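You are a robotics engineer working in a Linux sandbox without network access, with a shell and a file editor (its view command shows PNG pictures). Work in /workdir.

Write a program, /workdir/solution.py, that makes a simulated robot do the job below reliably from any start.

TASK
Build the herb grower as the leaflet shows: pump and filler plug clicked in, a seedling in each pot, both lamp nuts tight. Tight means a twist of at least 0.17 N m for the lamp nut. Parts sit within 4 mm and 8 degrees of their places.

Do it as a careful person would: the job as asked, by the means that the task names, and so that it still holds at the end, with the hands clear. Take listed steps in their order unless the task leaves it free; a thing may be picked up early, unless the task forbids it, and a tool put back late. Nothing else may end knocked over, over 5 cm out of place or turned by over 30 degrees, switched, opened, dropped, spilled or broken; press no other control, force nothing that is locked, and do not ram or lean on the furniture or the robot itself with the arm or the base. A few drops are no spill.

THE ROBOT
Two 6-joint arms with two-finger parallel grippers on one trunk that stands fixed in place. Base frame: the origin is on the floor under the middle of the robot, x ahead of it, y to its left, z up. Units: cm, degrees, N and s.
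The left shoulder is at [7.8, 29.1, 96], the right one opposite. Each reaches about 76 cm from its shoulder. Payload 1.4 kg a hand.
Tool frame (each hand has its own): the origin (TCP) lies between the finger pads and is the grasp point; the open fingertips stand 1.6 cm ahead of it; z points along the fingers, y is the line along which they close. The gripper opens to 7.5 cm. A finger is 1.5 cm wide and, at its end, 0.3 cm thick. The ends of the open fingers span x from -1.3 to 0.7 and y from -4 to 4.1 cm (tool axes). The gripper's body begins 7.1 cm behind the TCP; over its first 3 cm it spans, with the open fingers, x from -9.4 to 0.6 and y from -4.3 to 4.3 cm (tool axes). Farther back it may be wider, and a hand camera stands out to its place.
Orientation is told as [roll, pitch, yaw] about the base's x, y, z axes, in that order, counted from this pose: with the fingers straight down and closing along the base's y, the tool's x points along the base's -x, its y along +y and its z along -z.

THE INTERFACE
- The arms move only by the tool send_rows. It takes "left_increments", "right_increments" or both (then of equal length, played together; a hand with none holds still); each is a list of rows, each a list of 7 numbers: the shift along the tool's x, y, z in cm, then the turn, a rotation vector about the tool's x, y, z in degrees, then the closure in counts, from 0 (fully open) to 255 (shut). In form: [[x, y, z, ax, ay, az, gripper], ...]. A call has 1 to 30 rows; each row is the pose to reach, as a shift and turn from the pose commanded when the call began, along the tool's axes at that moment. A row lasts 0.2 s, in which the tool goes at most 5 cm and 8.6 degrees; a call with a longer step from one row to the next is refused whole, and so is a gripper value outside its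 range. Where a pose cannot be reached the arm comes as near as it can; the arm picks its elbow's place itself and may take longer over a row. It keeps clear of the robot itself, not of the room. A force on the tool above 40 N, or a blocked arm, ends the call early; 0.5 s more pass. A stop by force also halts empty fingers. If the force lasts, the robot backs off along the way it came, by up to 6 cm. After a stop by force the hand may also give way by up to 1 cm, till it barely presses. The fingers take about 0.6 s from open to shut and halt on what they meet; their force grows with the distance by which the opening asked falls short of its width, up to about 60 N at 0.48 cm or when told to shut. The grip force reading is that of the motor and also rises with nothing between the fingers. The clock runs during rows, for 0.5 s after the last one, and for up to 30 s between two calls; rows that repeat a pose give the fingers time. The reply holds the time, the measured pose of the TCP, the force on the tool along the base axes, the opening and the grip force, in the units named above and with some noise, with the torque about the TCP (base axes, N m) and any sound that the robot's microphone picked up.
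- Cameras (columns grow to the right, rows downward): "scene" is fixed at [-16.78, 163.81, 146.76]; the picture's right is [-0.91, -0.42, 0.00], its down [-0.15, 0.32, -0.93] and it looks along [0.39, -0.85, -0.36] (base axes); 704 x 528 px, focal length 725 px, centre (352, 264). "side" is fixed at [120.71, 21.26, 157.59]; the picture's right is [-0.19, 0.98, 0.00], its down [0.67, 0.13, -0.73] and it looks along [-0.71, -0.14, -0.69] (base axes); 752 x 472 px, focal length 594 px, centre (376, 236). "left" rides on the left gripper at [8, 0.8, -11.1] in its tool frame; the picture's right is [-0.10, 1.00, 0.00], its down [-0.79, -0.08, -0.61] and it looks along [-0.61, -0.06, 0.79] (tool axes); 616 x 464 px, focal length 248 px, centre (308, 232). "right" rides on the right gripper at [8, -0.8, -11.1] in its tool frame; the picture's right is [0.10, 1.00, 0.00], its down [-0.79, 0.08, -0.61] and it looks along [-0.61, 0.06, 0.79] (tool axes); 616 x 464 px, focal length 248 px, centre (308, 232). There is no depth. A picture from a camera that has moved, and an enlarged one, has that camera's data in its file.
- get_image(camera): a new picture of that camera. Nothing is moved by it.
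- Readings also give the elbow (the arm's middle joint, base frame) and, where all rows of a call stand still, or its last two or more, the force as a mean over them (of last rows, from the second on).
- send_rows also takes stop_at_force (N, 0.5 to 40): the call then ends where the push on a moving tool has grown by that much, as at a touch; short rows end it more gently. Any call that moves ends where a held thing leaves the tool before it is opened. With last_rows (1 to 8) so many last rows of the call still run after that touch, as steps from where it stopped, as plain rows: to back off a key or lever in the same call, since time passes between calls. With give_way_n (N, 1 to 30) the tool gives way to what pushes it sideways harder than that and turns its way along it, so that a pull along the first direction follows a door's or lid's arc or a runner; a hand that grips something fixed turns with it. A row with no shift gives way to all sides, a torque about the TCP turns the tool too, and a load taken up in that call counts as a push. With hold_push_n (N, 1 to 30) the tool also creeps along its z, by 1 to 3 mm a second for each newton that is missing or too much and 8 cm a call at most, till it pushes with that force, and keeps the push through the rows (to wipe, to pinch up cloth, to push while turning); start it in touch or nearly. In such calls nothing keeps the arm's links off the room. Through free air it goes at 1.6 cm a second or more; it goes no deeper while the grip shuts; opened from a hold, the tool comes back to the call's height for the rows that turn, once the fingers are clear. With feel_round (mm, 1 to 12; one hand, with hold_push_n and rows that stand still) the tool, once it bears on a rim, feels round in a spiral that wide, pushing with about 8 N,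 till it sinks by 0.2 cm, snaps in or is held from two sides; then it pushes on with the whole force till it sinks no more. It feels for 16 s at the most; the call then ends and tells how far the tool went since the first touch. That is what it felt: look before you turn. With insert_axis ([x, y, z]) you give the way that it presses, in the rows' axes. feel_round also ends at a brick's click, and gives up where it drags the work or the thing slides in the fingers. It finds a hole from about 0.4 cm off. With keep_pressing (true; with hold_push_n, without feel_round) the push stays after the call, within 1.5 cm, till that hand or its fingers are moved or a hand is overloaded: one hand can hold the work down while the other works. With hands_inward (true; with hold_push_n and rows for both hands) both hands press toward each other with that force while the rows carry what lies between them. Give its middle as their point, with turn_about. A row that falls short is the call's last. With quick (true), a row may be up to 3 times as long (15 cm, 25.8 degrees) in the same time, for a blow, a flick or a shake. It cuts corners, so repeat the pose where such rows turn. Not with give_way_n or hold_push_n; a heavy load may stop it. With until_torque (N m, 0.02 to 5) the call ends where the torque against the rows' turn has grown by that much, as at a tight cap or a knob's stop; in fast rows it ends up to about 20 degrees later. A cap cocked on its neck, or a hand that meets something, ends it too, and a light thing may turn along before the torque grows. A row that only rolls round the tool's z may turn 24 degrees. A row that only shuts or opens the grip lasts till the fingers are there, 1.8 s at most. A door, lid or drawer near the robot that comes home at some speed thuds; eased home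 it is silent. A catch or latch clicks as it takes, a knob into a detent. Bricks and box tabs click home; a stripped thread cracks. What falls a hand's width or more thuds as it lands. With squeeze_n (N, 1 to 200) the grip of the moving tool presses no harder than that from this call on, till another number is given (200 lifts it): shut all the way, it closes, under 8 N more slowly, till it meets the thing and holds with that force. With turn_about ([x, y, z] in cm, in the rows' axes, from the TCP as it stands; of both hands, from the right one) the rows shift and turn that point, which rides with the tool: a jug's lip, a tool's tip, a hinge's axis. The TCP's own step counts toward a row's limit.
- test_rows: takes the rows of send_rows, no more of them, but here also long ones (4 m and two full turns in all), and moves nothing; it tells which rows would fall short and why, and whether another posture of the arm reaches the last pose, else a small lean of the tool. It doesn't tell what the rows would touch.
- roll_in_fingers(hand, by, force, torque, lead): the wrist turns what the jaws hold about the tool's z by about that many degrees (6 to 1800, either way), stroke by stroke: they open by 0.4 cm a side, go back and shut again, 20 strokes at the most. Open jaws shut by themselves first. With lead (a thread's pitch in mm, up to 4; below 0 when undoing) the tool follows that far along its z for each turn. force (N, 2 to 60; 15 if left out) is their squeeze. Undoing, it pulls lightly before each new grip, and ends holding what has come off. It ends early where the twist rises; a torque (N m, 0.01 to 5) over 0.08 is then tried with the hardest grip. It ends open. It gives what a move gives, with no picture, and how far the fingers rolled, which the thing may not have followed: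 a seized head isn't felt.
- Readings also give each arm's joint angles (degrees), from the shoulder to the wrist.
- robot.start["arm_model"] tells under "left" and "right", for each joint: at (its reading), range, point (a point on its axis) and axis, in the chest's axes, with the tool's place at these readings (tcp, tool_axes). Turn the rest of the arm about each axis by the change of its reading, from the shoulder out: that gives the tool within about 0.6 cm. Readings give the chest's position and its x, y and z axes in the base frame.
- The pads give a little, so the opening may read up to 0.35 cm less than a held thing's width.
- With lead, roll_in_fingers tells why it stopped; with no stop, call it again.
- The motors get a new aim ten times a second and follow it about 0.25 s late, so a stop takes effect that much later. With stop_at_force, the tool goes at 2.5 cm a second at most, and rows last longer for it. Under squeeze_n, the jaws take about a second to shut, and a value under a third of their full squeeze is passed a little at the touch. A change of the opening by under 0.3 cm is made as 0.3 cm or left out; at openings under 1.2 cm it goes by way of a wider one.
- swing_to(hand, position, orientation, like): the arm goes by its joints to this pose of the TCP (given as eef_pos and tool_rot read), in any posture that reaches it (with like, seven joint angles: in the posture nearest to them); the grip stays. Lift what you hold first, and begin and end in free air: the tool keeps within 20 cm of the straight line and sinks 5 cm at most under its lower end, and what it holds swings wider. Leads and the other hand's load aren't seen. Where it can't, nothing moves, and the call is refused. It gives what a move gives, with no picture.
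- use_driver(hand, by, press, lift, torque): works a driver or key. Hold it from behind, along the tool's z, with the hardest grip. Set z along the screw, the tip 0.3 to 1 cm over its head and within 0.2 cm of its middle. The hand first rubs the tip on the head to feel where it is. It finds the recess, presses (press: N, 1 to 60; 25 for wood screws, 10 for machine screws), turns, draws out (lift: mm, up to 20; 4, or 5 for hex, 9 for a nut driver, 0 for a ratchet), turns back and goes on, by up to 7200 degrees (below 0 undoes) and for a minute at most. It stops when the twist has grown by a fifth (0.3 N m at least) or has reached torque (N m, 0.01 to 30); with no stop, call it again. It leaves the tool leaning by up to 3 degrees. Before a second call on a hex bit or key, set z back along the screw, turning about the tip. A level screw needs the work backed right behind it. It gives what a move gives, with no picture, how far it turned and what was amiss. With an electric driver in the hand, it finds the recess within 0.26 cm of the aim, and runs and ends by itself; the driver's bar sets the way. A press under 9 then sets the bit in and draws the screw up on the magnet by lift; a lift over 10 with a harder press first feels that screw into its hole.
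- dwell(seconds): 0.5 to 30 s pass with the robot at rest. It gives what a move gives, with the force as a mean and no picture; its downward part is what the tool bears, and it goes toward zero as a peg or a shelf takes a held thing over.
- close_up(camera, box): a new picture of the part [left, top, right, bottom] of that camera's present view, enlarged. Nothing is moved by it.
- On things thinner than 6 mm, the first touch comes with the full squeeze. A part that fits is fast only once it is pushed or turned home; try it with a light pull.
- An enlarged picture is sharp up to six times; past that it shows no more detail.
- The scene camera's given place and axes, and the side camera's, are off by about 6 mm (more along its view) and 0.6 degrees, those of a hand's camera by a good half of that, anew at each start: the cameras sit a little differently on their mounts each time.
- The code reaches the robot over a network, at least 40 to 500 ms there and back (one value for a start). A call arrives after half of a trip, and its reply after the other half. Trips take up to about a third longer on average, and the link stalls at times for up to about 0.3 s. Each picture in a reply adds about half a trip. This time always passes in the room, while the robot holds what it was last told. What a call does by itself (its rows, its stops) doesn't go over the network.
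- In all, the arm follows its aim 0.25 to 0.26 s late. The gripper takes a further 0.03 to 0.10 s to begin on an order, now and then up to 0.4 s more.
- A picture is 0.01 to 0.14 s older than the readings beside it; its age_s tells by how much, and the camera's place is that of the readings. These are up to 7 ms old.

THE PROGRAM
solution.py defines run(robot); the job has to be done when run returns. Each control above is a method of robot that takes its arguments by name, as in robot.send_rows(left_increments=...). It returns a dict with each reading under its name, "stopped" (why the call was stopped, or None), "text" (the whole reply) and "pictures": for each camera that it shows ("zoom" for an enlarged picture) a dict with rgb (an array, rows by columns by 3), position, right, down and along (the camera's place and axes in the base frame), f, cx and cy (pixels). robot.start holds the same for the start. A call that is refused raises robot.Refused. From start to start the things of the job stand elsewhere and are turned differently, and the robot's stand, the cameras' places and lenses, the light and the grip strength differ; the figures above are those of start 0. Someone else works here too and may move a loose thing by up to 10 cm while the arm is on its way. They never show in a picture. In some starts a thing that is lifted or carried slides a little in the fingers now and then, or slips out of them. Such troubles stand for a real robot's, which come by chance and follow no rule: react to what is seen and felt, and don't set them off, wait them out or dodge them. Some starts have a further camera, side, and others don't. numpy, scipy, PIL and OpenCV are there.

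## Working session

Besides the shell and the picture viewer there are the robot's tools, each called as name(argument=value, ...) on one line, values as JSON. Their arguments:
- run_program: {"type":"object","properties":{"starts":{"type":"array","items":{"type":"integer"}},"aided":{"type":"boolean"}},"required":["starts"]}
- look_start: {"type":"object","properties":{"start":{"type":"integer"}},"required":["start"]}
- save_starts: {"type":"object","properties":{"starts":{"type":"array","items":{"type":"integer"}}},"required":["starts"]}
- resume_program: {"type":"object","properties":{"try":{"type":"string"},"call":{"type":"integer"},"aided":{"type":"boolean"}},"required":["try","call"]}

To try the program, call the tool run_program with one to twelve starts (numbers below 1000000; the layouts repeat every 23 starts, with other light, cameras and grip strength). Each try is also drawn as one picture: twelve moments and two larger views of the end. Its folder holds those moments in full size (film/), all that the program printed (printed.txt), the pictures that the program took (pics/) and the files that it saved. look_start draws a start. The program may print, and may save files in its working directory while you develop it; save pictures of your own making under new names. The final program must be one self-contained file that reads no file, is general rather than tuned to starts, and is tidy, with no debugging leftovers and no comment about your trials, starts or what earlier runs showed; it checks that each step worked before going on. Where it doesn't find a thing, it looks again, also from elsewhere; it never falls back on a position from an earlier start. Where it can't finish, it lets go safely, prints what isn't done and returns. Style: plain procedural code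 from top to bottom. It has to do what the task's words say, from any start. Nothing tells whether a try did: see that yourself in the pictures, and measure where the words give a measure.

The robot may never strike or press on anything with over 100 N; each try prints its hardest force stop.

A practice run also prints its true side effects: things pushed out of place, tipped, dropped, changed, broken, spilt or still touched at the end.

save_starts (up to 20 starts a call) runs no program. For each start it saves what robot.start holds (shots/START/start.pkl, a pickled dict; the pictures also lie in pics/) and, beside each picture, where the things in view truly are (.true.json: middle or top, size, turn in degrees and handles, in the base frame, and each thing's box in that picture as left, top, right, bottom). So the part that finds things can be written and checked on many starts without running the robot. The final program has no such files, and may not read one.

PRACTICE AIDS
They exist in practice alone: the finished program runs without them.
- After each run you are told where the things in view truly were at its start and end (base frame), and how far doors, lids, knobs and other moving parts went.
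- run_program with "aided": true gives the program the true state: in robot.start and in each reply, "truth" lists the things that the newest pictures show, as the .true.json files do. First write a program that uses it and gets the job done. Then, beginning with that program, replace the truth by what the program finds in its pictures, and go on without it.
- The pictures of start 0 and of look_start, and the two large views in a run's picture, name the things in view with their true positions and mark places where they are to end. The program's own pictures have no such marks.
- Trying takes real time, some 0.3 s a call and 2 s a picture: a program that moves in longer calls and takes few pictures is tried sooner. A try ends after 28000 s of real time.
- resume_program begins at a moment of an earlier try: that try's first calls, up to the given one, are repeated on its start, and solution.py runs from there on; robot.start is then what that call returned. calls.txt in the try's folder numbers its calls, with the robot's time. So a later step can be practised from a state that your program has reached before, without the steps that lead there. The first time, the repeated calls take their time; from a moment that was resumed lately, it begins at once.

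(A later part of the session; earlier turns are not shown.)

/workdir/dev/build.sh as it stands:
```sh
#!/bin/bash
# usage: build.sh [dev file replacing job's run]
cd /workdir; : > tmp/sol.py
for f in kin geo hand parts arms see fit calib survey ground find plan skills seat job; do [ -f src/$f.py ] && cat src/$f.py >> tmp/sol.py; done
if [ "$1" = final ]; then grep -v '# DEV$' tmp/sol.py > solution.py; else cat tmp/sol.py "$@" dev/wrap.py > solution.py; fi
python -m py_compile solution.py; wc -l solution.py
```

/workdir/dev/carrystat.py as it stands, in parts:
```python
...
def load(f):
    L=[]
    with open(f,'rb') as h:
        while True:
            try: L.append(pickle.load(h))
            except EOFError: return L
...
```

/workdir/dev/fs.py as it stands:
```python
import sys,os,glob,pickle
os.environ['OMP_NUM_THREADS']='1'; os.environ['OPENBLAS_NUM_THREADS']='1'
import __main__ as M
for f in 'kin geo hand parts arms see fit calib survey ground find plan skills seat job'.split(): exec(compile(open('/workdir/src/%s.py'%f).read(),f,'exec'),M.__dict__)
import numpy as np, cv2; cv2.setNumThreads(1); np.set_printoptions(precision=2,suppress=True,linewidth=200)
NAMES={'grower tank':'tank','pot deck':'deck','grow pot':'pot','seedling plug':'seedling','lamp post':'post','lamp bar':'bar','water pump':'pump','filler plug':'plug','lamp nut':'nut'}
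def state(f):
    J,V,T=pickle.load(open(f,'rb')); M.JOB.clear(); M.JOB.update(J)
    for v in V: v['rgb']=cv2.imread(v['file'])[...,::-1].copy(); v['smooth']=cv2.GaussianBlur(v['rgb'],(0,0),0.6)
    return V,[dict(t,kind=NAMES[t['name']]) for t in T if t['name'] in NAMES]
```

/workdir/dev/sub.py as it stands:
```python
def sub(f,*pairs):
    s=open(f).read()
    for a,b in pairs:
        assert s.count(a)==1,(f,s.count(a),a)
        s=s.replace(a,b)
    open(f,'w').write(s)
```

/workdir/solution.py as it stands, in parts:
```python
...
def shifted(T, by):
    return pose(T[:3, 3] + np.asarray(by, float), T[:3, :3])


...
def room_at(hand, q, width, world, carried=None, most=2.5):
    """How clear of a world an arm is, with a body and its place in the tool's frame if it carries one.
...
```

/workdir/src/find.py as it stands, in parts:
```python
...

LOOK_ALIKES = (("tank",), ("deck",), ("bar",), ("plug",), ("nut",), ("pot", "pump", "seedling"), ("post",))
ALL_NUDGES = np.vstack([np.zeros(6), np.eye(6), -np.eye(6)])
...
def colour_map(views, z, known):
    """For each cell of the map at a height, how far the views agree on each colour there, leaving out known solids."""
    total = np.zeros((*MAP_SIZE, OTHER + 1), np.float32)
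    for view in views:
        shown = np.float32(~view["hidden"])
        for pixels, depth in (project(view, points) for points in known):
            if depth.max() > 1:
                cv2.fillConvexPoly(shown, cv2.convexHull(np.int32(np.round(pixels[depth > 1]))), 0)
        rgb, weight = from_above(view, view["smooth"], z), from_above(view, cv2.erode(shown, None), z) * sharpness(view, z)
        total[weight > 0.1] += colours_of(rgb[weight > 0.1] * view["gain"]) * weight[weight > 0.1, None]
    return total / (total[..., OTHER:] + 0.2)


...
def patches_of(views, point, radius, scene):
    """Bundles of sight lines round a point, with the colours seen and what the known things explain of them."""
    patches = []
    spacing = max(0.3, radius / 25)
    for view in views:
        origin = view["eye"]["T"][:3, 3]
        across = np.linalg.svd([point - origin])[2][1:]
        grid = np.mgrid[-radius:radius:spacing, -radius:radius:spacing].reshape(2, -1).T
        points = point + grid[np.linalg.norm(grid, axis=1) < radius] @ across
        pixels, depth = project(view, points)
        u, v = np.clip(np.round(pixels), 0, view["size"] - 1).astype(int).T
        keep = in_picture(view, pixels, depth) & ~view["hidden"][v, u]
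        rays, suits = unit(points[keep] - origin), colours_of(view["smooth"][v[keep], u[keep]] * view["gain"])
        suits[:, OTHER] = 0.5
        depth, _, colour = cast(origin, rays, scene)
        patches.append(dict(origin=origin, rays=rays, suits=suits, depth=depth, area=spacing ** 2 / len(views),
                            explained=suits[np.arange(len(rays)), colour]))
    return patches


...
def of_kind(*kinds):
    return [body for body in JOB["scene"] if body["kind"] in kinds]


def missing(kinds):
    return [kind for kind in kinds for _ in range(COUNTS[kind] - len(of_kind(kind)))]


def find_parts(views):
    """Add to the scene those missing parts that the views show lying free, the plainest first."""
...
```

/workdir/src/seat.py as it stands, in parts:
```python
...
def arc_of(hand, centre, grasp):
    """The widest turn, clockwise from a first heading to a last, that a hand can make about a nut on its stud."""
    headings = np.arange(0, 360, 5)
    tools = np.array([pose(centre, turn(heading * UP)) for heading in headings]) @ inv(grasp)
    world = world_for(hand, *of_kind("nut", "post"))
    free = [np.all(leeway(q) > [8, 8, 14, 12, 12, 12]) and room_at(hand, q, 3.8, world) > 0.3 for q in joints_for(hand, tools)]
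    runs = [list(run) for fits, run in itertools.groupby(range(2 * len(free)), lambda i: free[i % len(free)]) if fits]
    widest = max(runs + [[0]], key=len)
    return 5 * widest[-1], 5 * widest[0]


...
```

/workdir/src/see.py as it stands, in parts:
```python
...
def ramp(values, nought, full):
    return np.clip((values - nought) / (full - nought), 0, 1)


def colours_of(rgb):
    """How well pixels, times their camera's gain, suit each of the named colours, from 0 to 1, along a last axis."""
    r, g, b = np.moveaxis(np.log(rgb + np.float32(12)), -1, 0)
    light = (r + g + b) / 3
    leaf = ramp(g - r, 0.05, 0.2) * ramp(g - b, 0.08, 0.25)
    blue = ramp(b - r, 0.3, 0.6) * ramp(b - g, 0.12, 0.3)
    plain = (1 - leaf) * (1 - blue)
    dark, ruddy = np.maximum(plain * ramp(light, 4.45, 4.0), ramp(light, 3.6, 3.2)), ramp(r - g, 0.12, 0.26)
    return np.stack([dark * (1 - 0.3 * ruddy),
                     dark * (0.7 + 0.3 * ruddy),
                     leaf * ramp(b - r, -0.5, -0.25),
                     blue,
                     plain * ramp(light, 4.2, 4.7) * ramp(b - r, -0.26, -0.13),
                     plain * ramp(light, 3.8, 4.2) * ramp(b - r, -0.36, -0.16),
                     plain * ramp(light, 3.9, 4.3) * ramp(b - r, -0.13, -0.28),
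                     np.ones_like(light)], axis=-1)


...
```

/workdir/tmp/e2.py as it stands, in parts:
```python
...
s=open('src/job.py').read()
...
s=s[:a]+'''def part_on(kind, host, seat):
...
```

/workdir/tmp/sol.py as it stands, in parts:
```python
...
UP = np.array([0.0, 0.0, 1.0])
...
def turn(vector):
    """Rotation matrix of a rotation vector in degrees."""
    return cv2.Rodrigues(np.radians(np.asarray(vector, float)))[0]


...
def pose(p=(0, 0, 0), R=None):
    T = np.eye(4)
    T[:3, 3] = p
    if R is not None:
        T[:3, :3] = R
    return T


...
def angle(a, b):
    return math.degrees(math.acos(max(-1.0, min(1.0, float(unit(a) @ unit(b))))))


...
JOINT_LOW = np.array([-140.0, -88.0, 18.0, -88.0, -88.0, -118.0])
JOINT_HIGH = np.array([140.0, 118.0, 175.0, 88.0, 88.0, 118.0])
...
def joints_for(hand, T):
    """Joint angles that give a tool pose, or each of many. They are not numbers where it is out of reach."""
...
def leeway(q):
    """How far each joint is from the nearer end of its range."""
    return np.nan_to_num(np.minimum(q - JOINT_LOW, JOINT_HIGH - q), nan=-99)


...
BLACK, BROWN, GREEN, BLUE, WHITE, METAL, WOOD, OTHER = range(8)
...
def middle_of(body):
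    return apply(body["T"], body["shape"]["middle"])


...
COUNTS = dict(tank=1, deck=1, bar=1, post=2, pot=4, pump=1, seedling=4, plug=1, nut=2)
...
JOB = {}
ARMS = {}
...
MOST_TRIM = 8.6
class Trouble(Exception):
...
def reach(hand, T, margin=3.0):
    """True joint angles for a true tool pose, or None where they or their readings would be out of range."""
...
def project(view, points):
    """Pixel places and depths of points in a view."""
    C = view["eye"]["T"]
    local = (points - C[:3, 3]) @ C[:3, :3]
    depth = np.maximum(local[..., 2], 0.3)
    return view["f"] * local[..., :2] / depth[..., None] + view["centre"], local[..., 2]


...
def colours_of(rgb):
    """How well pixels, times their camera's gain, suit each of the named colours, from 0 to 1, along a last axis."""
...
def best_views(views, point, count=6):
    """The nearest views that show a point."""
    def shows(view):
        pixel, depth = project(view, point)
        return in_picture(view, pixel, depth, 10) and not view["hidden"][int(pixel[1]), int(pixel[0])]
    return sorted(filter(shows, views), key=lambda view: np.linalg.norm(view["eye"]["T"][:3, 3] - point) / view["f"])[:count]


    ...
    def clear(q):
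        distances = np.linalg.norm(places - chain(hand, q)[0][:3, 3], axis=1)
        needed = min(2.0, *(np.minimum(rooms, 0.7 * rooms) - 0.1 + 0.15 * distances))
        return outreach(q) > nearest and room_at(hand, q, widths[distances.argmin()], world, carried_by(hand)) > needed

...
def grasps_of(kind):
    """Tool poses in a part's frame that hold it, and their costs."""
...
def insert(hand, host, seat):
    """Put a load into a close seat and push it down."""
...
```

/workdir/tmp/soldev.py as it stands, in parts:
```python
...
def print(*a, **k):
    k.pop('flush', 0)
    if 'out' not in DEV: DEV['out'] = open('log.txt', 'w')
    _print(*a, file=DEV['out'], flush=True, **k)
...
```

View /workdir/tmp/v180.png

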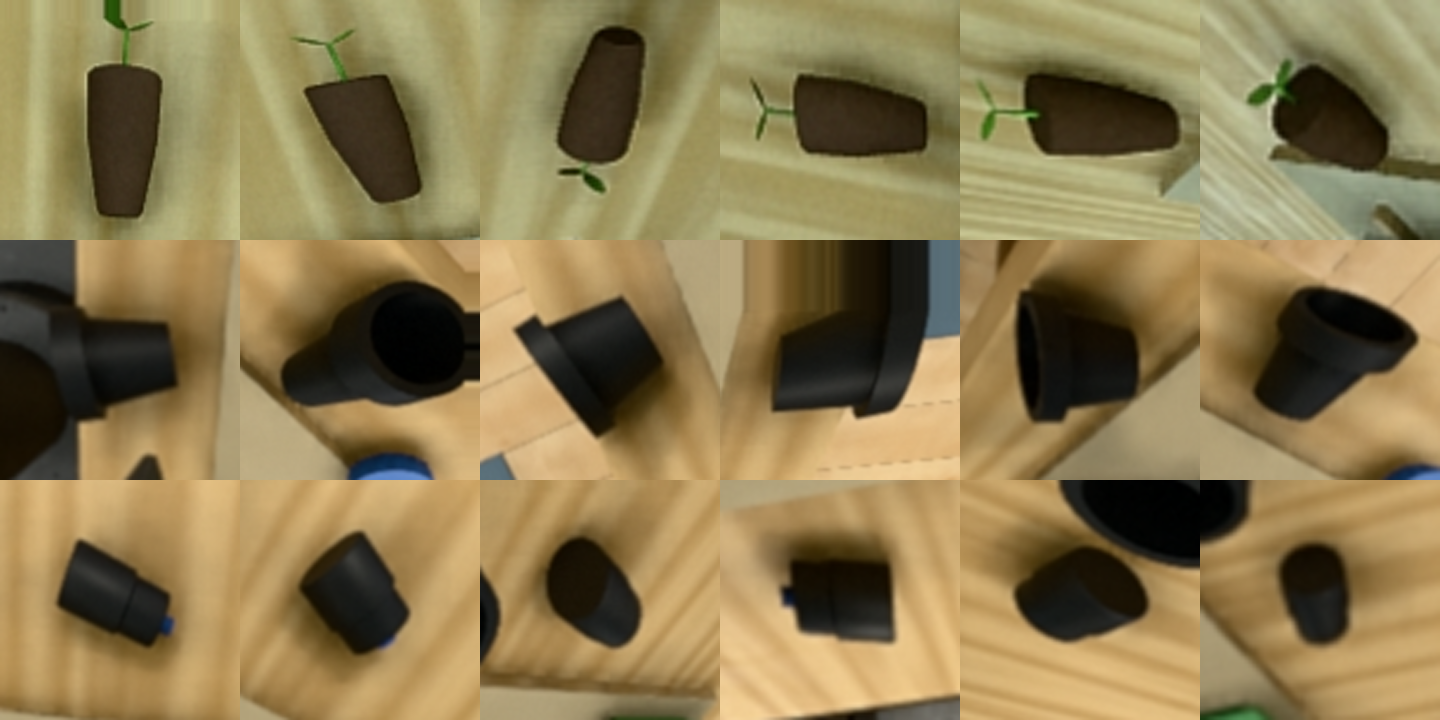

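```bash
cd /workdir && while pgrep -f dev/replay.py >/dev/null; do sleep 20; [ $(ls tmp/fs | wc -l) -ge 84 ] && break; pgrep -x xargs >/dev/null || break; done; ls tmp/fs | wc -l; tail -3 tmp/replay.log
```

```text
Still running in the background as job /tmp/bash_jobs.1000/d4e91ca681a4 (pid 10409).
```

```bash
cd /workdir && ls tmp/fs | wc -l; tail -3 tmp/replay.log; cat > tmp/t_b.py <<'E'
import sys; sys.path.insert(0,'/workdir/dev')
from fs import *
R={}
for f in sorted(glob.glob('/workdir/tmp/fs/*.pkl')):
    V,T=state(f)
    for t in T:
        if t['kind'] in('pump','seedling','pot'):
            c=np.array(t['centre'])-(0.8*UP if t['kind']=='seedling' and t['tilt']<30 else 0); px=[]
            for v in best_views(V,c):
                p,d=project(v,c); s=int(2.2*v['f']/d)
                px.append(cv2.resize(cv2.getRectSubPix(v['smooth'],(s,s),tuple(p)),(8,8)).reshape(-1,3)*v['gain'])
            px=np.vstack(px); s=colours_of(px); k=s[:,:2].max(1)>0.5; l=np.log(px+12)
            R.setdefault(t['kind'],[]).append((((s[:,1]-s[:,0]).sum()/0.3/s[:,:2].max(1).sum()+1)/2,np.median(l[k,0]-l[k,1]),np.median(l[k,0]-l[k,2]),np.median(px[k,0]),int(f.split('start')[1][:-4])))
for k,v in R.items():
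    v=np.array(v); print(k,len(v)); print(np.percentile(v[:,:4],[0,1,5,50,95,99,100],axis=0).T, v[np.argsort(v[:,0])[[0,1,2,-3,-2,-1]],4])
E
```

```text
39
    r=L[s.i][2]; r['pictures'][camera]['rgb']=cv2.imread(fs[s.k])[...,::-1].copy(); s.i+=1; s.k+=1
                                                         ~~^^^^^
IndexError: list index out of range
```

```bash
cd /workdir && ls tmp/fs | wc -l; pgrep -fa replay.py | head -3; kill -- -$(cat /tmp/bash_jobs.1000/d4e91ca681a4/pid) 2>/dev/null; for b in 048 050 051 053; do echo $b $(ls runs/${b}_*/pics 2>/dev/null | grep -c png); done; python tmp/t_b.py
```

```text
59
10361 xargs -P2 -n1 python dev/replay.py
048 0
050 2789
051 2825
053 2847
pot 236
[[ 0.    0.    0.    0.02  0.22  0.32  0.36]
 [-0.1  -0.09 -0.06  0.    0.07  0.14  0.15]
 [-0.15 -0.12 -0.07  0.    0.17  0.53  0.58]
 [ 0.    0.    0.    1.81 21.65 23.8  24.8 ]] [ 69.  22.  28. 109. 114.  22.]
seedling 236
[[ 0.91  0.94  0.95  0.98  1.    1.    1.  ]
 [ 0.32  0.33  0.34  0.39  0.43  0.44  0.45]
 [ 0.72  0.76  0.8   1.05  1.19  1.23  1.26]
 [40.6  43.65 46.17 51.24 62.58 66.99 76.02]] [ 69. 115. 125. 114. 125. 125.]
pump 59
[[ 0.    0.    0.    0.02  0.1   0.12  0.13]
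 [-0.09 -0.09 -0.08 -0.05  0.    0.01  0.02]
 [-0.15 -0.14 -0.12 -0.04  0.09  0.15  0.16]
 [17.24 17.98 19.72 26.1  31.38 33.59 35.63]] [ 23. 115. 131. 120. 180. 116.]
```

```bash
cd /workdir && pkill xargs; python - <<'E'
import re,glob,numpy as np
np.set_printoptions(precision=2,suppress=True,linewidth=200)
R={};G=[]
for d in sorted(sum((glob.glob('runs/0%s_*'%b) for b in (48,50,51,53,60,64,67)),[])):
    t=open(d+'/log.txt').read().split('] found')[0]; n=int(d.split('start')[1])
    for m in re.finditer(r'\] \d (\w+) (\d+) g(\S+) s(\S+) m([\d.]+)',t):
        if float(m[5])>0.7: R.setdefault(m[1],[]).append((float(m[4]),float(m[5]),n))
    G+=[(np.mean(list(map(float,g.split()))),n) for g in re.findall(r'gain \w+ \[(.*)\]',t)[-2:]]
for k,v in R.items():
    v=np.array(sorted(v)); print(k,len(v),np.percentile(v[:,0],[0,1,5,50,95]),v[:5,0],v[:5,2])
G=np.array(sorted(G)); print(np.percentile(G[:,0],[0,5,50,95,100]),G[-5:].T)
E
grep -n "WOOD_RGB\|learn_gains" src/*.py; sed -n '/^def search_edges/,/^def alone/p' src/fit.py | head -40; pgrep -fa replay.py
```

```text
tank 84 [0.9  0.92 0.95 0.96 0.97] [0.9  0.93 0.94 0.94 0.95] [116.  26. 106. 118. 162.]
deck 84 [0.93 0.94 0.95 0.99 1.  ] [0.93 0.94 0.95 0.95 0.95] [170. 124.  30. 110. 123.]
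bar 84 [0.87 0.88 0.9  0.94 0.97] [0.87 0.88 0.89 0.89 0.9 ] [ 21. 182. 113. 116.  44.]
plug 83 [0.79 0.81 0.83 0.87 0.91] [0.79 0.81 0.82 0.83 0.83] [ 21.  26. 182.  17. 132.]
nut 165 [0.46 0.5  0.62 0.81 0.93] [0.46 0.47 0.51 0.57 0.58] [  3. 118.  26. 104. 181.]
pot 336 [0.6  0.66 0.73 0.86 0.93] [0.6  0.65 0.65 0.66 0.67] [102. 162. 125. 122. 170.]
pump 83 [0.57 0.62 0.66 0.79 0.88] [0.57 0.63 0.63 0.66 0.66] [ 21. 120. 143.  24. 127.]
seedling 336 [0.4  0.49 0.57 0.7  0.8 ] [0.4  0.41 0.44 0.49 0.49] [180. 180. 180. 172. 101.]
post 108 [0.39 0.42 0.44 0.61 0.72] [0.39 0.42 0.42 0.43 0.43] [181.  18.  18.  36. 108.]
[0.7  0.88 1.   1.13 1.31] [[  1.15   1.17   1.19   1.24   1.31]
 [168.    23.    31.   110.   180.  ]]
src/ground.py:5:WOOD_RGB, MAT_RGB = np.array([193.0, 161.0, 108.0]), np.array([145.0, 133.0, 101.0])
src/ground.py:118:    learn_gains(views, np.c_[MAP[inside], np.full(inside.sum(), top)][::7], MAT_RGB, 50)
src/ground.py:125:def learn_gains(views, points, colour, percentile):
src/job.py:10:    learn_gains(views, JOB["wood"], WOOD_RGB, 35)
def search_edges(line, reach):
    """Look across an outline, `reach` cm to either side, for the three likeliest edges at each point."""
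    step = np.maximum(0.6, reach * line["scale"] / 14)
    steps = np.arange(-17, 18)
    across = line["pixels"][:, None] + (step[:, None] * steps)[..., None] * line["normal"][:, None]
    sideways = (line["normal"][:, ::-1] * [1, -1] * np.maximum(1.2, 0.04 * line["scale"])[:, None])[:, None]
    rgb = sum(sample(line["view"]["smooth"], across + k * sideways) * line["view"]["gain"] for k in (-1, 0, 1)) / 3
    slope = np.linalg.norm((rgb[:, 2:] - rgb[:, :-2]) @ CONTRASTS, axis=2)
    before, here, after = slope[:, 1:-3], slope[:, 2:-2], slope[:, 3:-1]
    place = (steps[3:-3] + np.clip(0.5 * (after - before) / np.maximum(2 * here - before - after, 1e-3), -0.5, 0.5))
    place *= step[:, None]
    score = here ** 2 / (here ** 2 + 12.0 ** 2) * (here >= before) * (here > after) * (here > 4)
    score *= np.abs(place) < (reach * line["scale"] + 2)[:, None]
    suits = np.take_along_axis(colours_of(rgb), line["colours"][:, None], 2)
    unknown = line["colours"] == OTHER
    suits -= 0.7 * suits[..., ::-1] * (unknown > unknown[:, ::-1])[:, None]
    score *= (0.15 + 0.85 * suits[:, :-6, 0]) * (0.15 + 0.85 * suits[:, 6:, 1])
    best = np.argsort(-score, axis=1)[:, :3]
    line["found"], line["score"] = np.take_along_axis(place, best, 1), np.take_along_axis(score, best, 1)


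def alone(body, *doubt):
```

```bash
cd /workdir && cat > dev/tfind.py <<'E'
import sys; sys.path.insert(0,'/workdir/dev')
from fs import *
import builtins,time
verbose=os.environ.get('V')
def print(*a,**k):
    if verbose: builtins.print(*a,**k)
for a in sys.argv[1:]:
    f,_,g=a.partition(':'); V,T=state(f); t0=time.process_time()
    for v in V: v['gain']=v['gain']*np.float32(g or 1)
    find_parts(V); o=[]
    for t in T:
        L=of_kind(t['kind'])
        b=L and min(L,key=lambda b:math.dist(middle_of(b),t['centre']))
        if not b or math.dist(middle_of(b),t['centre'])>3: o.append('MISS '+t['kind'])
        elif math.dist(middle_of(b),t['centre'])>.45 or abs(angle(b['T'][:3,2],UP)-t['tilt'])>10 and t['kind']!='nut' or b['match']<.6 and t['kind']!='post': o.append('off %s %.1f %d/%d m%.2f'%(t['kind'],math.dist(middle_of(b),t['centre']),angle(b['T'][:3,2],UP),t['tilt'],b['match']))
    builtins.print(os.path.basename(a),'%.0fs'%(time.process_time()-t0),missing(COUNTS),*o,flush=True)
E
grep -n "BLACK, BROWN" src/*.py; cd dev; python - <<'E'
from sub import sub
sub('/workdir/src/find.py',
 ('''    """Bundles of sight lines round a point, with the colours seen and what the known things explain of them."""
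''','''    """Bundles of sight lines round a point, with the colours seen and what the known things explain of them.

    Black and brown are set well apart here, since the pump and a seedling differ in little else."""
'''),
 ('''        suits[:, OTHER] = 0.5
''','''        suits[:, OTHER] = 0.5
        suits[:, [BLACK, BROWN]] += 2 * np.minimum(suits[:, [BLACK, BROWN]] - suits[:, [BROWN, BLACK]], 0)
'''))
E
cd ..; V=1 python dev/tfind.py tmp/fs/067_start180.pkl | cut -c1-150 | tail -16
```

```text
src/fit.py:39:    keep &= (colour[1] != colour[2]) | ~np.isin(colour[1], (BLACK, BROWN))
src/geo.py:5:BLACK, BROWN, GREEN, BLUE, WHITE, METAL, WOOD, OTHER = range(8)
      [64.54 34.41 76.43] 6 deck 0 g161.6 s0.99 m0.90|
      [66.72 -0.04 75.69] 6 bar 0 g70.5 s0.93 m0.96|
      [38.01 35.21 75.03] 6 plug 10 g5.4 s0.84 m0.95| plug 10 g5.4 s0.84 m0.92| plug 9 g5.4 s0.83 m0.93|
      [ 49.61 -39.61  74.46] 6 nut 1 g3.2 s0.70 m0.91| nut 57 g3.2 s0.76 m0.65| nut 115 g3.0 s0.79 m0.68|
      [ 39.   -33.94  75.41] 6 nut 0 g4.0 s0.74 m0.98| nut 63 g3.8 s0.80 m0.69| nut 70 g3.6 s0.82 m0.61|
      [54.66 35.71 77.02] 6 pot 0 g17.5 s0.87 m0.98| pot 174 g13.9 s0.62 m0.66| pot 90 g12.9 s0.70 m0.28|
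      [42.52 12.48 76.99] 6 pot 0 g18.5 s0.90 m0.98| pot 154 g14.1 s0.72 m0.27| pot 88 g13.5 s0.70 m0.28|
      [43.41 54.58 76.17] 6 pot 0 g14.3 s0.76 m1.00| pot 71 g11.2 s0.59 m0.34| pot 161 g10.9 s0.57 m0.27|
      [35.08 26.99 75.79] 6 pot 75 g13.0 s0.77 m0.89| pot 173 g10.3 s0.60 m0.33| pot 73 g10.3 s0.58 m0.27|
      [53.66 54.54 75.31] 6 pump 93 g6.2 s0.60 m0.94| pump 82 g6.0 s0.59 m0.60| pump 82 g6.0 s0.59 m0.56|
      [ 50.96 -12.89  78.18] 6 seedling 0 g6.8 s0.55 m0.96| seedling 60 g2.7 s0.21 m0.26| seedling 74 g2.0 s0.16 m0.26|
      [ 41.68 -43.22  77.25] 6 seedling 0 g5.2 s0.42 m0.88| seedling 114 g2.2 s0.17 m0.35| seedling 112 g2.0 s0.15 m0.34|
      [ 37.24 -24.15  77.3 ] 6 seedling 0 g4.1 s0.38 m0.97| seedling 90 g0.2 s0.01 m0.23| seedling 91 g-0.1 s-0.01 m0.26|
      [ 60.51 -22.5   76.32] 6 post 90 g16.4 s0.74 m0.78| post 89 g16.0 s0.72 m0.69| post 88 g16.1 s0.75 m0.56|
      [ 60.47 -29.    76.28] 6 post 90 g18.6 s0.77 m0.81| post 88 g18.8 s0.78 m0.67| post 90 g17.6 s0.76 m0.56|
067_start180.pkl 28s ['seedling'] MISS seedling
```

```bash
cd /workdir && cp tmp/src_bak11/find.py src/find.py && cd dev && python - <<'E'
from sub import sub
sub('/workdir/src/see.py',
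 ('''def colours_of(rgb):
    """How well pixels, times their camera's gain, suit each of the named colours, from 0 to 1, along a last axis."""
''','''def colours_of(rgb, strict=False):
    """How well pixels, times their camera's gain, suit each of the named colours, from 0 to 1, along a last axis.

    Black and brown run together at edges. For whole faces they can be strictly told apart."""
'''),
 ('''    dark, ruddy = np.maximum(plain * ramp(light, 4.45, 4.0), ramp(light, 3.6, 3.2)), ramp(r - g, 0.12, 0.26)
    return np.stack([dark * (1 - 0.3 * ruddy),
                     dark * (0.7 + 0.3 * ruddy),
''','''    ruddy, apart = ramp(r - g, 0.12, 0.26), 0.8 if strict else 0.3
    dark = np.maximum(plain * ramp(light - 0.2 * strict * ramp(r - g, 0.22, 0.3), 4.45, 4.0), ramp(light, 3.6, 3.2))
    return np.stack([dark * (1 - apart * ruddy),
                     dark * (1 - apart * (1 - ruddy)),
'''))
sub('/workdir/src/find.py',
 ('("pot", "pump", "seedling"), ','("pot", "pump"), ("seedling",), '),
 ('colours_of(rgb[weight > 0.1] * view["gain"])','colours_of(rgb[weight > 0.1] * view["gain"], True)'),
 ('colours_of(view["smooth"][v[keep], u[keep]] * view["gain"])','colours_of(view["smooth"][v[keep], u[keep]] * view["gain"], True)'))
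E
cd ..; V=1 python dev/tfind.py tmp/fs/067_start180.pkl | cut -c1-150 | tail -12;  python dev/tfind.py tmp/fs/067_start180.pkl:1.15; (ls -d runs/067_* | xargs -P2 -n1 python dev/replay.py > tmp/replay.log 2>&1; ls tmp/fs/*.pkl | xargs -P2 -n4 python dev/tfind.py > tmp/tfind1.log 2>&1); cat tmp/tfind1.log | awk 'NF>3 || $3!="[]"'; wc -l tmp/tfind1.log
```

```text
      [54.66 35.71 77.02] 6 pot 0 g17.3 s0.85 m0.97| pot 178 g13.8 s0.62 m0.68| pot 98 g12.5 s0.64 m0.29|
      [35.08 26.98 75.8 ] 6 pot 75 g12.7 s0.75 m0.88| pot 174 g9.9 s0.56 m0.31| pot 71 g9.8 s0.55 m0.29|
      [42.52 12.47 77.  ] 6 pot 0 g18.4 s0.89 m0.99| pot 53 g14.4 s0.68 m0.46| pot 154 g13.9 s0.70 m0.26|
      [43.41 54.57 76.16] 6 pot 0 g13.9 s0.74 m1.00| pot 73 g10.9 s0.57 m0.32| pot 158 g10.7 s0.56 m0.27|
      [53.66 54.55 75.3 ] 6 pump 93 g6.1 s0.59 m0.94| pump 82 g5.8 s0.56 m0.59| pump 81 g5.8 s0.56 m0.56|
      [ 61.5  -40.08  75.42] 6 seedling 80 g5.4 s0.41 m0.95| seedling 103 g3.7 s0.28 m0.61| seedling 96 g3.5 s0.27 m0.60|
      [ 41.71 -43.2   77.23] 6 seedling 1 g5.3 s0.47 m0.89| seedling 71 g1.9 s0.16 m0.50| seedling 115 g2.3 s0.19 m0.33|
      [ 37.23 -24.15  77.32] 6 seedling 0 g5.2 s0.46 m0.98| seedling 94 g1.7 s0.14 m0.33| seedling 82 g1.0 s0.07 m0.28|
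      [ 50.96 -12.9   78.2 ] 6 seedling 0 g7.0 s0.56 m0.94| seedling 100 g2.0 s0.14 m0.29| seedling 72 g2.0 s0.14 m0.24|
      [ 60.52 -22.5   76.32] 6 post 90 g16.4 s0.75 m0.78| post 89 g16.0 s0.72 m0.69| post 88 g16.1 s0.75 m0.56|
      [ 60.47 -29.    76.28] 6 post 90 g18.7 s0.77 m0.81| post 88 g19.1 s0.79 m0.66| post 90 g17.7 s0.76 m0.57|
067_start180.pkl 30s []
067_start180.pkl:1.15 34s ['seedling', 'seedling', 'seedling'] MISS seedling MISS seedling MISS seedling
Still running in the background as job /tmp/bash_jobs.1000/fa8f382caa69 (pid 11634).
```

```bash
cd /workdir && kill -- -$(cat /tmp/bash_jobs.1000/fa8f382caa69/pid); ls tmp/fs | wc -l; cat tmp/tfind1.log | awk 'NF>3 || $3!="[]"'; wc -l tmp/tfind1.log; cd dev && python - <<'E'
from sub import sub
sub('/workdir/src/see.py',
 ('''    light = (r + g + b) / 3
''','''    light = (r + g + b) / 3 - 0.25 * strict * ramp(r - g, 0.22, 0.3)
'''),
 ('''ramp(light - 0.2 * strict * ramp(r - g, 0.22, 0.3), 4.45, 4.0)''','''ramp(light, 4.45, 4.0)'''))
E
cd ..; (V=1 python dev/tfind.py tmp/fs/067_start180.pkl tmp/fs/067_start180.pkl:1.15 | cut -c1-110 | grep -E "seedling|pump|pkl") & (V=1 python dev/tfind.py tmp/fs/067_start180.pkl:1.3 tmp/fs/067_start172.pkl:0.8 | cut -c1-110 | grep -E "seedling|pump|pkl"); wait
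```

```text
72
050_start41.pkl 34s [] off plug 0.3 28/9 m0.72
48 tmp/tfind1.log
      [35.08 26.98 75.8 ] 6 pot 75 g12.7 s0.75 m0.88| pot 174 g10.0 s0.56 m0.36| pump 75 g9.6 s0.83 m0.30|
      [53.66 54.55 75.3 ] 6 pump 93 g6.1 s0.59 m0.94| pump 82 g5.8 s0.56 m0.59| pump 81 g5.8 s0.56 m0.56|
      [ 61.51 -40.08  75.41] 6 seedling 79 g9.7 s0.74 m0.95| seedling 98 g7.5 s0.57 m0.60| seedling 93 g7.3 s0
      [ 41.71 -43.2   77.23] 6 seedling 1 g6.3 s0.57 m0.89| seedling 69 g2.7 s0.22 m0.47| seedling 113 g3.3 s0
      [ 37.23 -24.15  77.32] 6 seedling 0 g6.2 s0.55 m0.98| seedling 94 g2.5 s0.20 m0.35| seedling 97 g1.6 s0.
      [ 50.96 -12.9   78.21] 6 seedling 0 g7.7 s0.61 m0.94| seedling 97 g2.6 s0.19 m0.28| seedling 71 g2.7 s0.
067_start180.pkl 30s []
      [35.08 26.98 75.79] 6 pot 75 g11.9 s0.70 m0.89| pot 174 g9.1 s0.50 m0.33| pump 105 g9.7 s0.85 m0.29|
      [53.65 54.54 75.29] 6 pump 93 g5.5 s0.53 m0.94| pump 82 g5.3 s0.51 m0.59| pump 82 g5.2 s0.51 m0.59|
      [ 41.72 -43.19  77.22] 6 seedling 0 g5.1 s0.46 m0.88| seedling 116 g2.4 s0.20 m0.37| seedling 72 g1.9 s0
      [ 61.5  -40.07  75.41] 6 seedling 80 g7.2 s0.55 m0.93| seedling 91 g5.2 s0.39 m0.54| seedling 84 g5.3 s0
      [ 50.96 -12.9   78.22] 6 seedling 0 g6.7 s0.53 m0.94| seedling 95 g1.7 s0.12 m0.25| seedling 85 g1.9 s0.
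      [ 37.23 -24.15  77.34] 6 seedling 0 g4.7 s0.42 m0.98| seedling 94 g1.4 s0.12 m0.36| seedling 86 g0.6 s0.
067_start180.pkl:1.15 26s []
      [35.08 26.98 75.8 ] 6 pot 75 g11.0 s0.65 m0.90| pump 64 g8.5 s0.73 m0.33| pump 75 g8.6 s0.75 m0.30|
      [53.64 54.53 75.31] 6 pump 94 g4.9 s0.47 m0.95| pump 83 g4.7 s0.46 m0.60| pump 82 g4.7 s0.46 m0.58|
      [ 41.72 -43.2   77.23] 6 seedling 1 g4.0 s0.36 m0.86| seedling 112 g1.4 s0.12 m0.34| seedling 115 g1.3 s
      [ 50.96 -12.9   78.24] 6 seedling 0 g5.5 s0.44 m0.92| seedling 93 g1.5 s0.10 m0.32| seedling 96 g0.8 s0.
      [ 37.24 -24.15  77.33] 6 seedling 0 g2.3 s0.22 m0.98| seedling 85 g-1.5 s-0.11 m0.23| seedling 98 g-1.3 
      [ 61.51 -40.07  75.41] 6 seedling 80 g4.1 s0.32 m0.93| seedling 87 g2.8 s0.22 m0.62| seedling 77 g2.6 s0
      [ 37.24 -24.15  77.33] 6 seedling 0 g2.3 s0.22 m0.98| seedling 98 g-1.2 s-0.10 m0.32| seedling 95 g-1.5 
      [ 61.51 -40.07  75.42] 6 seedling 80 g4.1 s0.32 m0.93| seedling 80 g2.5 s0.19 m0.56| seedling 78 g2.5 s0
      [ 37.24 -24.15  77.33] 6 seedling 0 g2.3 s0.22 m0.98| seedling 88 g-1.3 s-0.10 m0.23| seedling 98 g-1.2 
      [ 61.51 -40.07  75.41] 6 seedling 80 g4.1 s0.32 m0.93| seedling 78 g2.5 s0.19 m0.55| seedling 80 g2.4 s0
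067_start180.pkl:1.3 34s ['seedling', 'seedling'] MISS seedling MISS seedling
      [42.67 45.79 76.13] 6 pump 91 g9.9 s0.87 m0.88| pump 77 g9.3 s0.81 m0.61| pump 79 g9.3 s0.81 m0.60|
      [ 39.   -40.25  77.34] 6 seedling 0 g9.2 s0.80 m0.90| seedling 105 g5.0 s0.39 m0.34| seedling 90 g4.7 s0
      [ 36.16 -18.13  77.32] 6 seedling 0 g7.0 s0.63 m0.93| seedling 90 g2.3 s0.17 m0.27| seedling 72 g1.9 s0.
      [ 40.68 -28.71  78.16] 6 seedling 0 g7.9 s0.73 m0.90| seedling 75 g5.1 s0.39 m0.19| seedling 93 g3.6 s0.
      [ 39.99 -33.61  78.16] 6 seedling 0 g9.2 s0.76 m0.94| seedling 91 g4.8 s0.35 m0.33| seedling 89 g4.9 s0.
067_start172.pkl:0.8 32s []
```

```bash
cd /workdir && ls tmp/fs/*.pkl | xargs -P2 -n4 python dev/tfind.py > tmp/tfind2.log 2>&1; cat tmp/tfind2.log | awk 'NF>3 || $3!="[]"'; wc -l tmp/tfind2.log
```

```text
Still running in the background as job /tmp/bash_jobs.1000/fef733e1e162 (pid 11919).
```

```bash
cd /workdir && cat /tmp/bash_jobs.1000/fef733e1e162/stdout; grep -B14 -A22 "TROUBLE a pose" runs/067_start170/log.txt | cut -c1-170; grep -B8 -A3 "TROUBLE stopped" runs/067_start181/log.txt | cut -c1-150 | grep -E "take|ward|TROUBLE"; grep looked runs/067_start181/log.txt
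```

```text
050_start41.pkl 37s [] off plug 0.3 28/9 m0.72
051_start33.pkl 40s [] off post 1.0 91/90 m0.56
064_start125.pkl 39s [] off plug 0.1 23/0 m0.66
72 tmp/tfind2.log
[656 1279s]   slip? held 0.93
[658 1283s] crosswise [-0.96  0.27 -0.  ]
[662 1290s]   refit nut n199 m0.97 w0.97 err [-0.05 -0.12  0.  ] tilt 0.6/0 | post n65 m0.97 w0.48 err [-0.1  -0.12  0.  ] tilt 0.0/0 |
[662 1290s]   slip? held 0.97
[664 1296s]  peck [-0.48  0.13] touch [-0.33  0.17  0.09] landed [-0.31  0.15  0.07] [2.4 0.9 4.9]
[666 1300s]  peck [-0. -0.] touch [-0.    0.1   0.04] landed [-0.15 -0.05 -0.28] [-6.4 -2.7 -0.1]
[668 1307s]  pressed 6 [ 0.05  0.05  0.11 -0.01 -0.09 -0.11] [-5.3 -2.1 -2.6] True
[669 1310s] started 85 [ 0.1   0.08 -0.12] [-3.2 -3.2  0.3] [-0.02 -0.08  0.03]
[671 1312s]    fingers 3.1 0.0 [-1.46 -1.34 -0.45]
[673 1314s]   refit nut n239 m0.89 w0.85 err [-0.2  -0.26 -0.09] tilt 0.5/0 | tank n0 m0.00 w0.00 err [-0.13 -0.38  0.  ] tilt 0.0/0 |
[673 1314s] seat nut [ 0.09  0.04 -0.03] [ 0.39 -0.33 -0.09]
[673 1314s] arc right 450 340 [ 0.71  0.   -0.71]
[676 1318s]   refit nut n173 m0.97 w0.88 err [-0.01 -0.11 -0.04] tilt 0.1/0 |
[676 1318s] nut height [0.07 0.03 0.59] centre [51.99  2.19 94.32]
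[677 1320s] TROUBLE a pose is out of the right arm's reach
Trouble: a pose is out of the right arm's reach
[677 1320s] kept STEP
[680 1322s]   refit tank n348 m0.68 w0.78 err [-0.07 -0.09  0.02] tilt 0.0/0 |
[680 1322s] WATCH tank 348 0.68 0.78 | deck 586 0.83 0.92 | bar 1188 0.96 0.97 | plug 102 0.98 0.95 | nut 86 0.89 0.96 | nut 113 0.92 0.84 | pot 98 0.90 0.89 | pot 127 0.
[680 1322s] arc right 450 340 [ 0.77  0.   -0.64]
[683 1328s]   refit nut n168 m0.98 w0.94 err [-0.11  0.04 -0.03] tilt 0.1/0 |
[683 1328s] nut height [0.07 0.04 0.59] centre [51.89  2.34 94.33]
[686 1335s] turned 110 [-0.13  0.18  0.1  -0.28 -0.   -0.1 ] [-1.9 -2.4 -0.1] [ 0.   -0.06  0.06] 2.42
[688 1342s] turned 220 [-0.09  0.07  0.04 -0.12 -0.16 -0.18] [-3.5 -4.  -0.4] [ 0.07 -0.06  0.02] 2.42
[690 1349s] turned 330 [-0.18  0.12 -0.02 -0.23  0.2   0.2 ] [-2.  -2.6 -0.1] [0.   0.05 0.  ] 2.42
[692 1356s] turned 440 [-0.26  0.21 -0.23 -0.29  0.01  0.19] [4.5 3.6 1.5] [-0.05  0.02 -0.01] 2.38
[694 1362s] turned 550 [-0.17  0.21  0.23 -0.24 -0.3  -0.07] [-3.9 -5.5 -0.2] [ 0.04 -0.11 -0.04] 2.37
[695 1364s]    fingers 3.78 0.1 [-1.04 -1.42 -1.18]
[696 1364s]   refit nut n161 m0.96 w0.94 err [-0.04 -0.05 -0.02] tilt 0.0/0 |
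[696 1364s] nut height [0.07 0.02 0.42] centre [51.96  2.25 94.18]
[699 1372s] turned 660 [-0.1  -0.03 -0.11 -0.33  0.05 -0.2 ] [-3.3 -4.7 -0.7] [ 0.04 -0.03  0.06] 2.34
[701 1378s] turned 770 [-0.06  0.03 -0.14 -0.14 -0.02 -0.36] [-2.1 -2.7 -0.3] [-0.02 -0.01  0.04] 2.34
[703 1385s] turned 880 [-0.08  0.07  0.36 -0.39 -0.56 -0.05] [-4.  -5.   0.3] [ 0.02 -0.05  0.03] 2.35
[705 1392s] turned 990 [-0.01 -0.08  0.04 -0.04 -0.36 -0.25] [-4.4 -7.  -0.1] [0.08 0.   0.08] 2.34
[707 1398s] turned 1100 [ 0.05  0.08 -0.09 -0.37 -0.25 -0.03] [-2.7 -1.8  0.2] [-0.03 -0.04  0.04] 2.34
[708 1400s]    fingers 3.74 0.2 [-1.42 -1.34 -0.6 ]
[709 1400s]   refit nut n161 m0.96 w0.95 err [ 0.02 -0.05 -0.09] tilt 0.0/0 |
[151 284s] upward 30.39
[154 290s] TROUBLE stopped in row 5 (left hand): the held thing left the tool; the commanded pose is now the measured one
[416 741s] upward 28.4
[418 744s] TROUBLE stopped in row 6 (right hand): the held thing left the tool; the commanded pose is now the measured one
[167 309s] looked 4 missing [] deck err [-0.09  0.06 -0.01] tilt 0.0/0
[430 761s] looked 4 missing [] post err [ 0.07  0.09 -0.06] tilt 90.0/90
```

```bash
cd /workdir && cat > tmp/t_arc.py <<'E'
import sys; sys.path.insert(0,'/workdir/dev')
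from fs import *
J,A=pickle.load(open('/workdir/runs/067_start170/state_677.pkl','rb')); JOB.clear(); JOB.update(J,reply={'time':0}); ARMS.update(A)
centre=np.array([51.99,2.19,94.32]); hand='right'
hold=min((h for h,c in zip(*grasps_of('nut')) if not c),key=lambda h:np.linalg.norm(h[:3,2]-[.71,0,-.71]))
print(JOINT_LOW,JOINT_HIGH,MOST_TRIM)
for up in (0,.6):
  for hd in (450,445,440,420,395,360,340):
    T=pose(centre+up*UP,turn(hd*UP))@hold; q=joints_for(hand,T); print(up,hd,q,leeway(q),reach(hand,T,.5) is not None)
E
python tmp/t_arc.py; grep -h "\] arc" runs/06[047]_*/log.txt | awk '{print $5-$6}' | sort -n | uniq -c | tr '\n' ';'
```

```text
[-140.  -88.   18.  -88.  -88. -118.] [140. 118. 175.  88.  88. 118.] 8.6
0 450 [26.48 57.26 29.8  68.91 39.27 54.84] [113.52  60.74  11.8   19.09  48.73  63.16] True
0 445 [26.92 50.61 42.73 58.79 36.88 48.62] [113.08  67.39  24.73  29.21  51.12  69.38] True
0 440 [27.44 46.34 50.89 51.47 34.15 42.72] [112.56  71.66  32.89  36.53  53.85  75.28] True
0 420 [30.29 36.81 68.72 33.49 20.52 21.98] [109.71  81.19  50.72  54.51  67.48  96.02] True
0 395 [34.99 33.26 75.21 26.53  0.01  0.01] [105.01  84.74  57.21  61.47  87.99 117.99] True
0 360 [ 41.25  40.54  61.82  40.71 -27.79 -31.8 ] [98.75 77.46 43.82 47.29 60.21 86.2 ] True
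0 340 [ 43.5   57.22  29.88  68.86 -39.26 -54.81] [96.5  60.78 11.88 19.14 48.74 63.19] True
0.6 450 [26.48 58.98 25.02 71.96 39.27 54.84] [113.52  59.02   7.02  16.04  48.73  63.16] False
0.6 445 [26.92 51.16 40.34 60.63 36.88 48.62] [113.08  66.84  22.34  27.37  51.12  69.38] True
0.6 440 [27.44 46.63 49.02 53.06 34.15 42.72] [112.56  71.37  31.02  34.94  53.85  75.28] True
0.6 420 [30.29 36.78 67.4  34.84 20.52 21.98] [109.71  81.22  49.4   53.16  67.48  96.02] True
0.6 395 [34.99 33.16 74.01 27.83  0.01  0.01] [105.01  84.84  56.01  60.17  87.99 117.99] True
0.6 360 [ 41.25  40.6   60.34  42.12 -27.79 -31.8 ] [98.75 77.4  42.34 45.88 60.21 86.2 ] True
0.6 340 [ 43.5   58.93  25.13  71.89 -39.26 -54.81] [96.5  59.07  7.13 16.11 48.74 63.19] True
      7 110;      2 125;      6 130;     14 135;     13 140;     26 145;      2 150;      3 155;      1 175;      1 180;
```

```bash
cd /workdir/dev && python - <<'E'
from sub import sub
sub('/workdir/src/seat.py',
 ('''    free = [np.all(leeway(q) > [8, 8, 14, 12, 12, 12]) and room_at(hand, q, 3.8, world) > 0.3 for q in joints_for(hand, tools)]
''','''    free = [np.all(leeway(q) > [8, 8, 14, 12, 12, 12]) and reach(hand, shifted(T, 0.8 * UP)) is not None
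            and room_at(hand, q, 3.8, world) > 0.3 for T, q in zip(tools, joints_for(hand, tools))]
'''))
E
cd /workdir; grep -h "\] started" runs/06[047]_*/log.txt | awk '{print $4}' | sort -n | uniq -c | tr '\n' ';'; cp -r src tmp/src_bak12; dev/build.sh final; cp solution.py tmp/final_2.py; awk 'length>136' solution.py; dev/build.sh
```

```text
      2 65;      2 70;      1 80;      6 85;      7 90;      4 95;     23 100;      6 105;     14 110;      5 115;2560 solution.py
2675 solution.py
```

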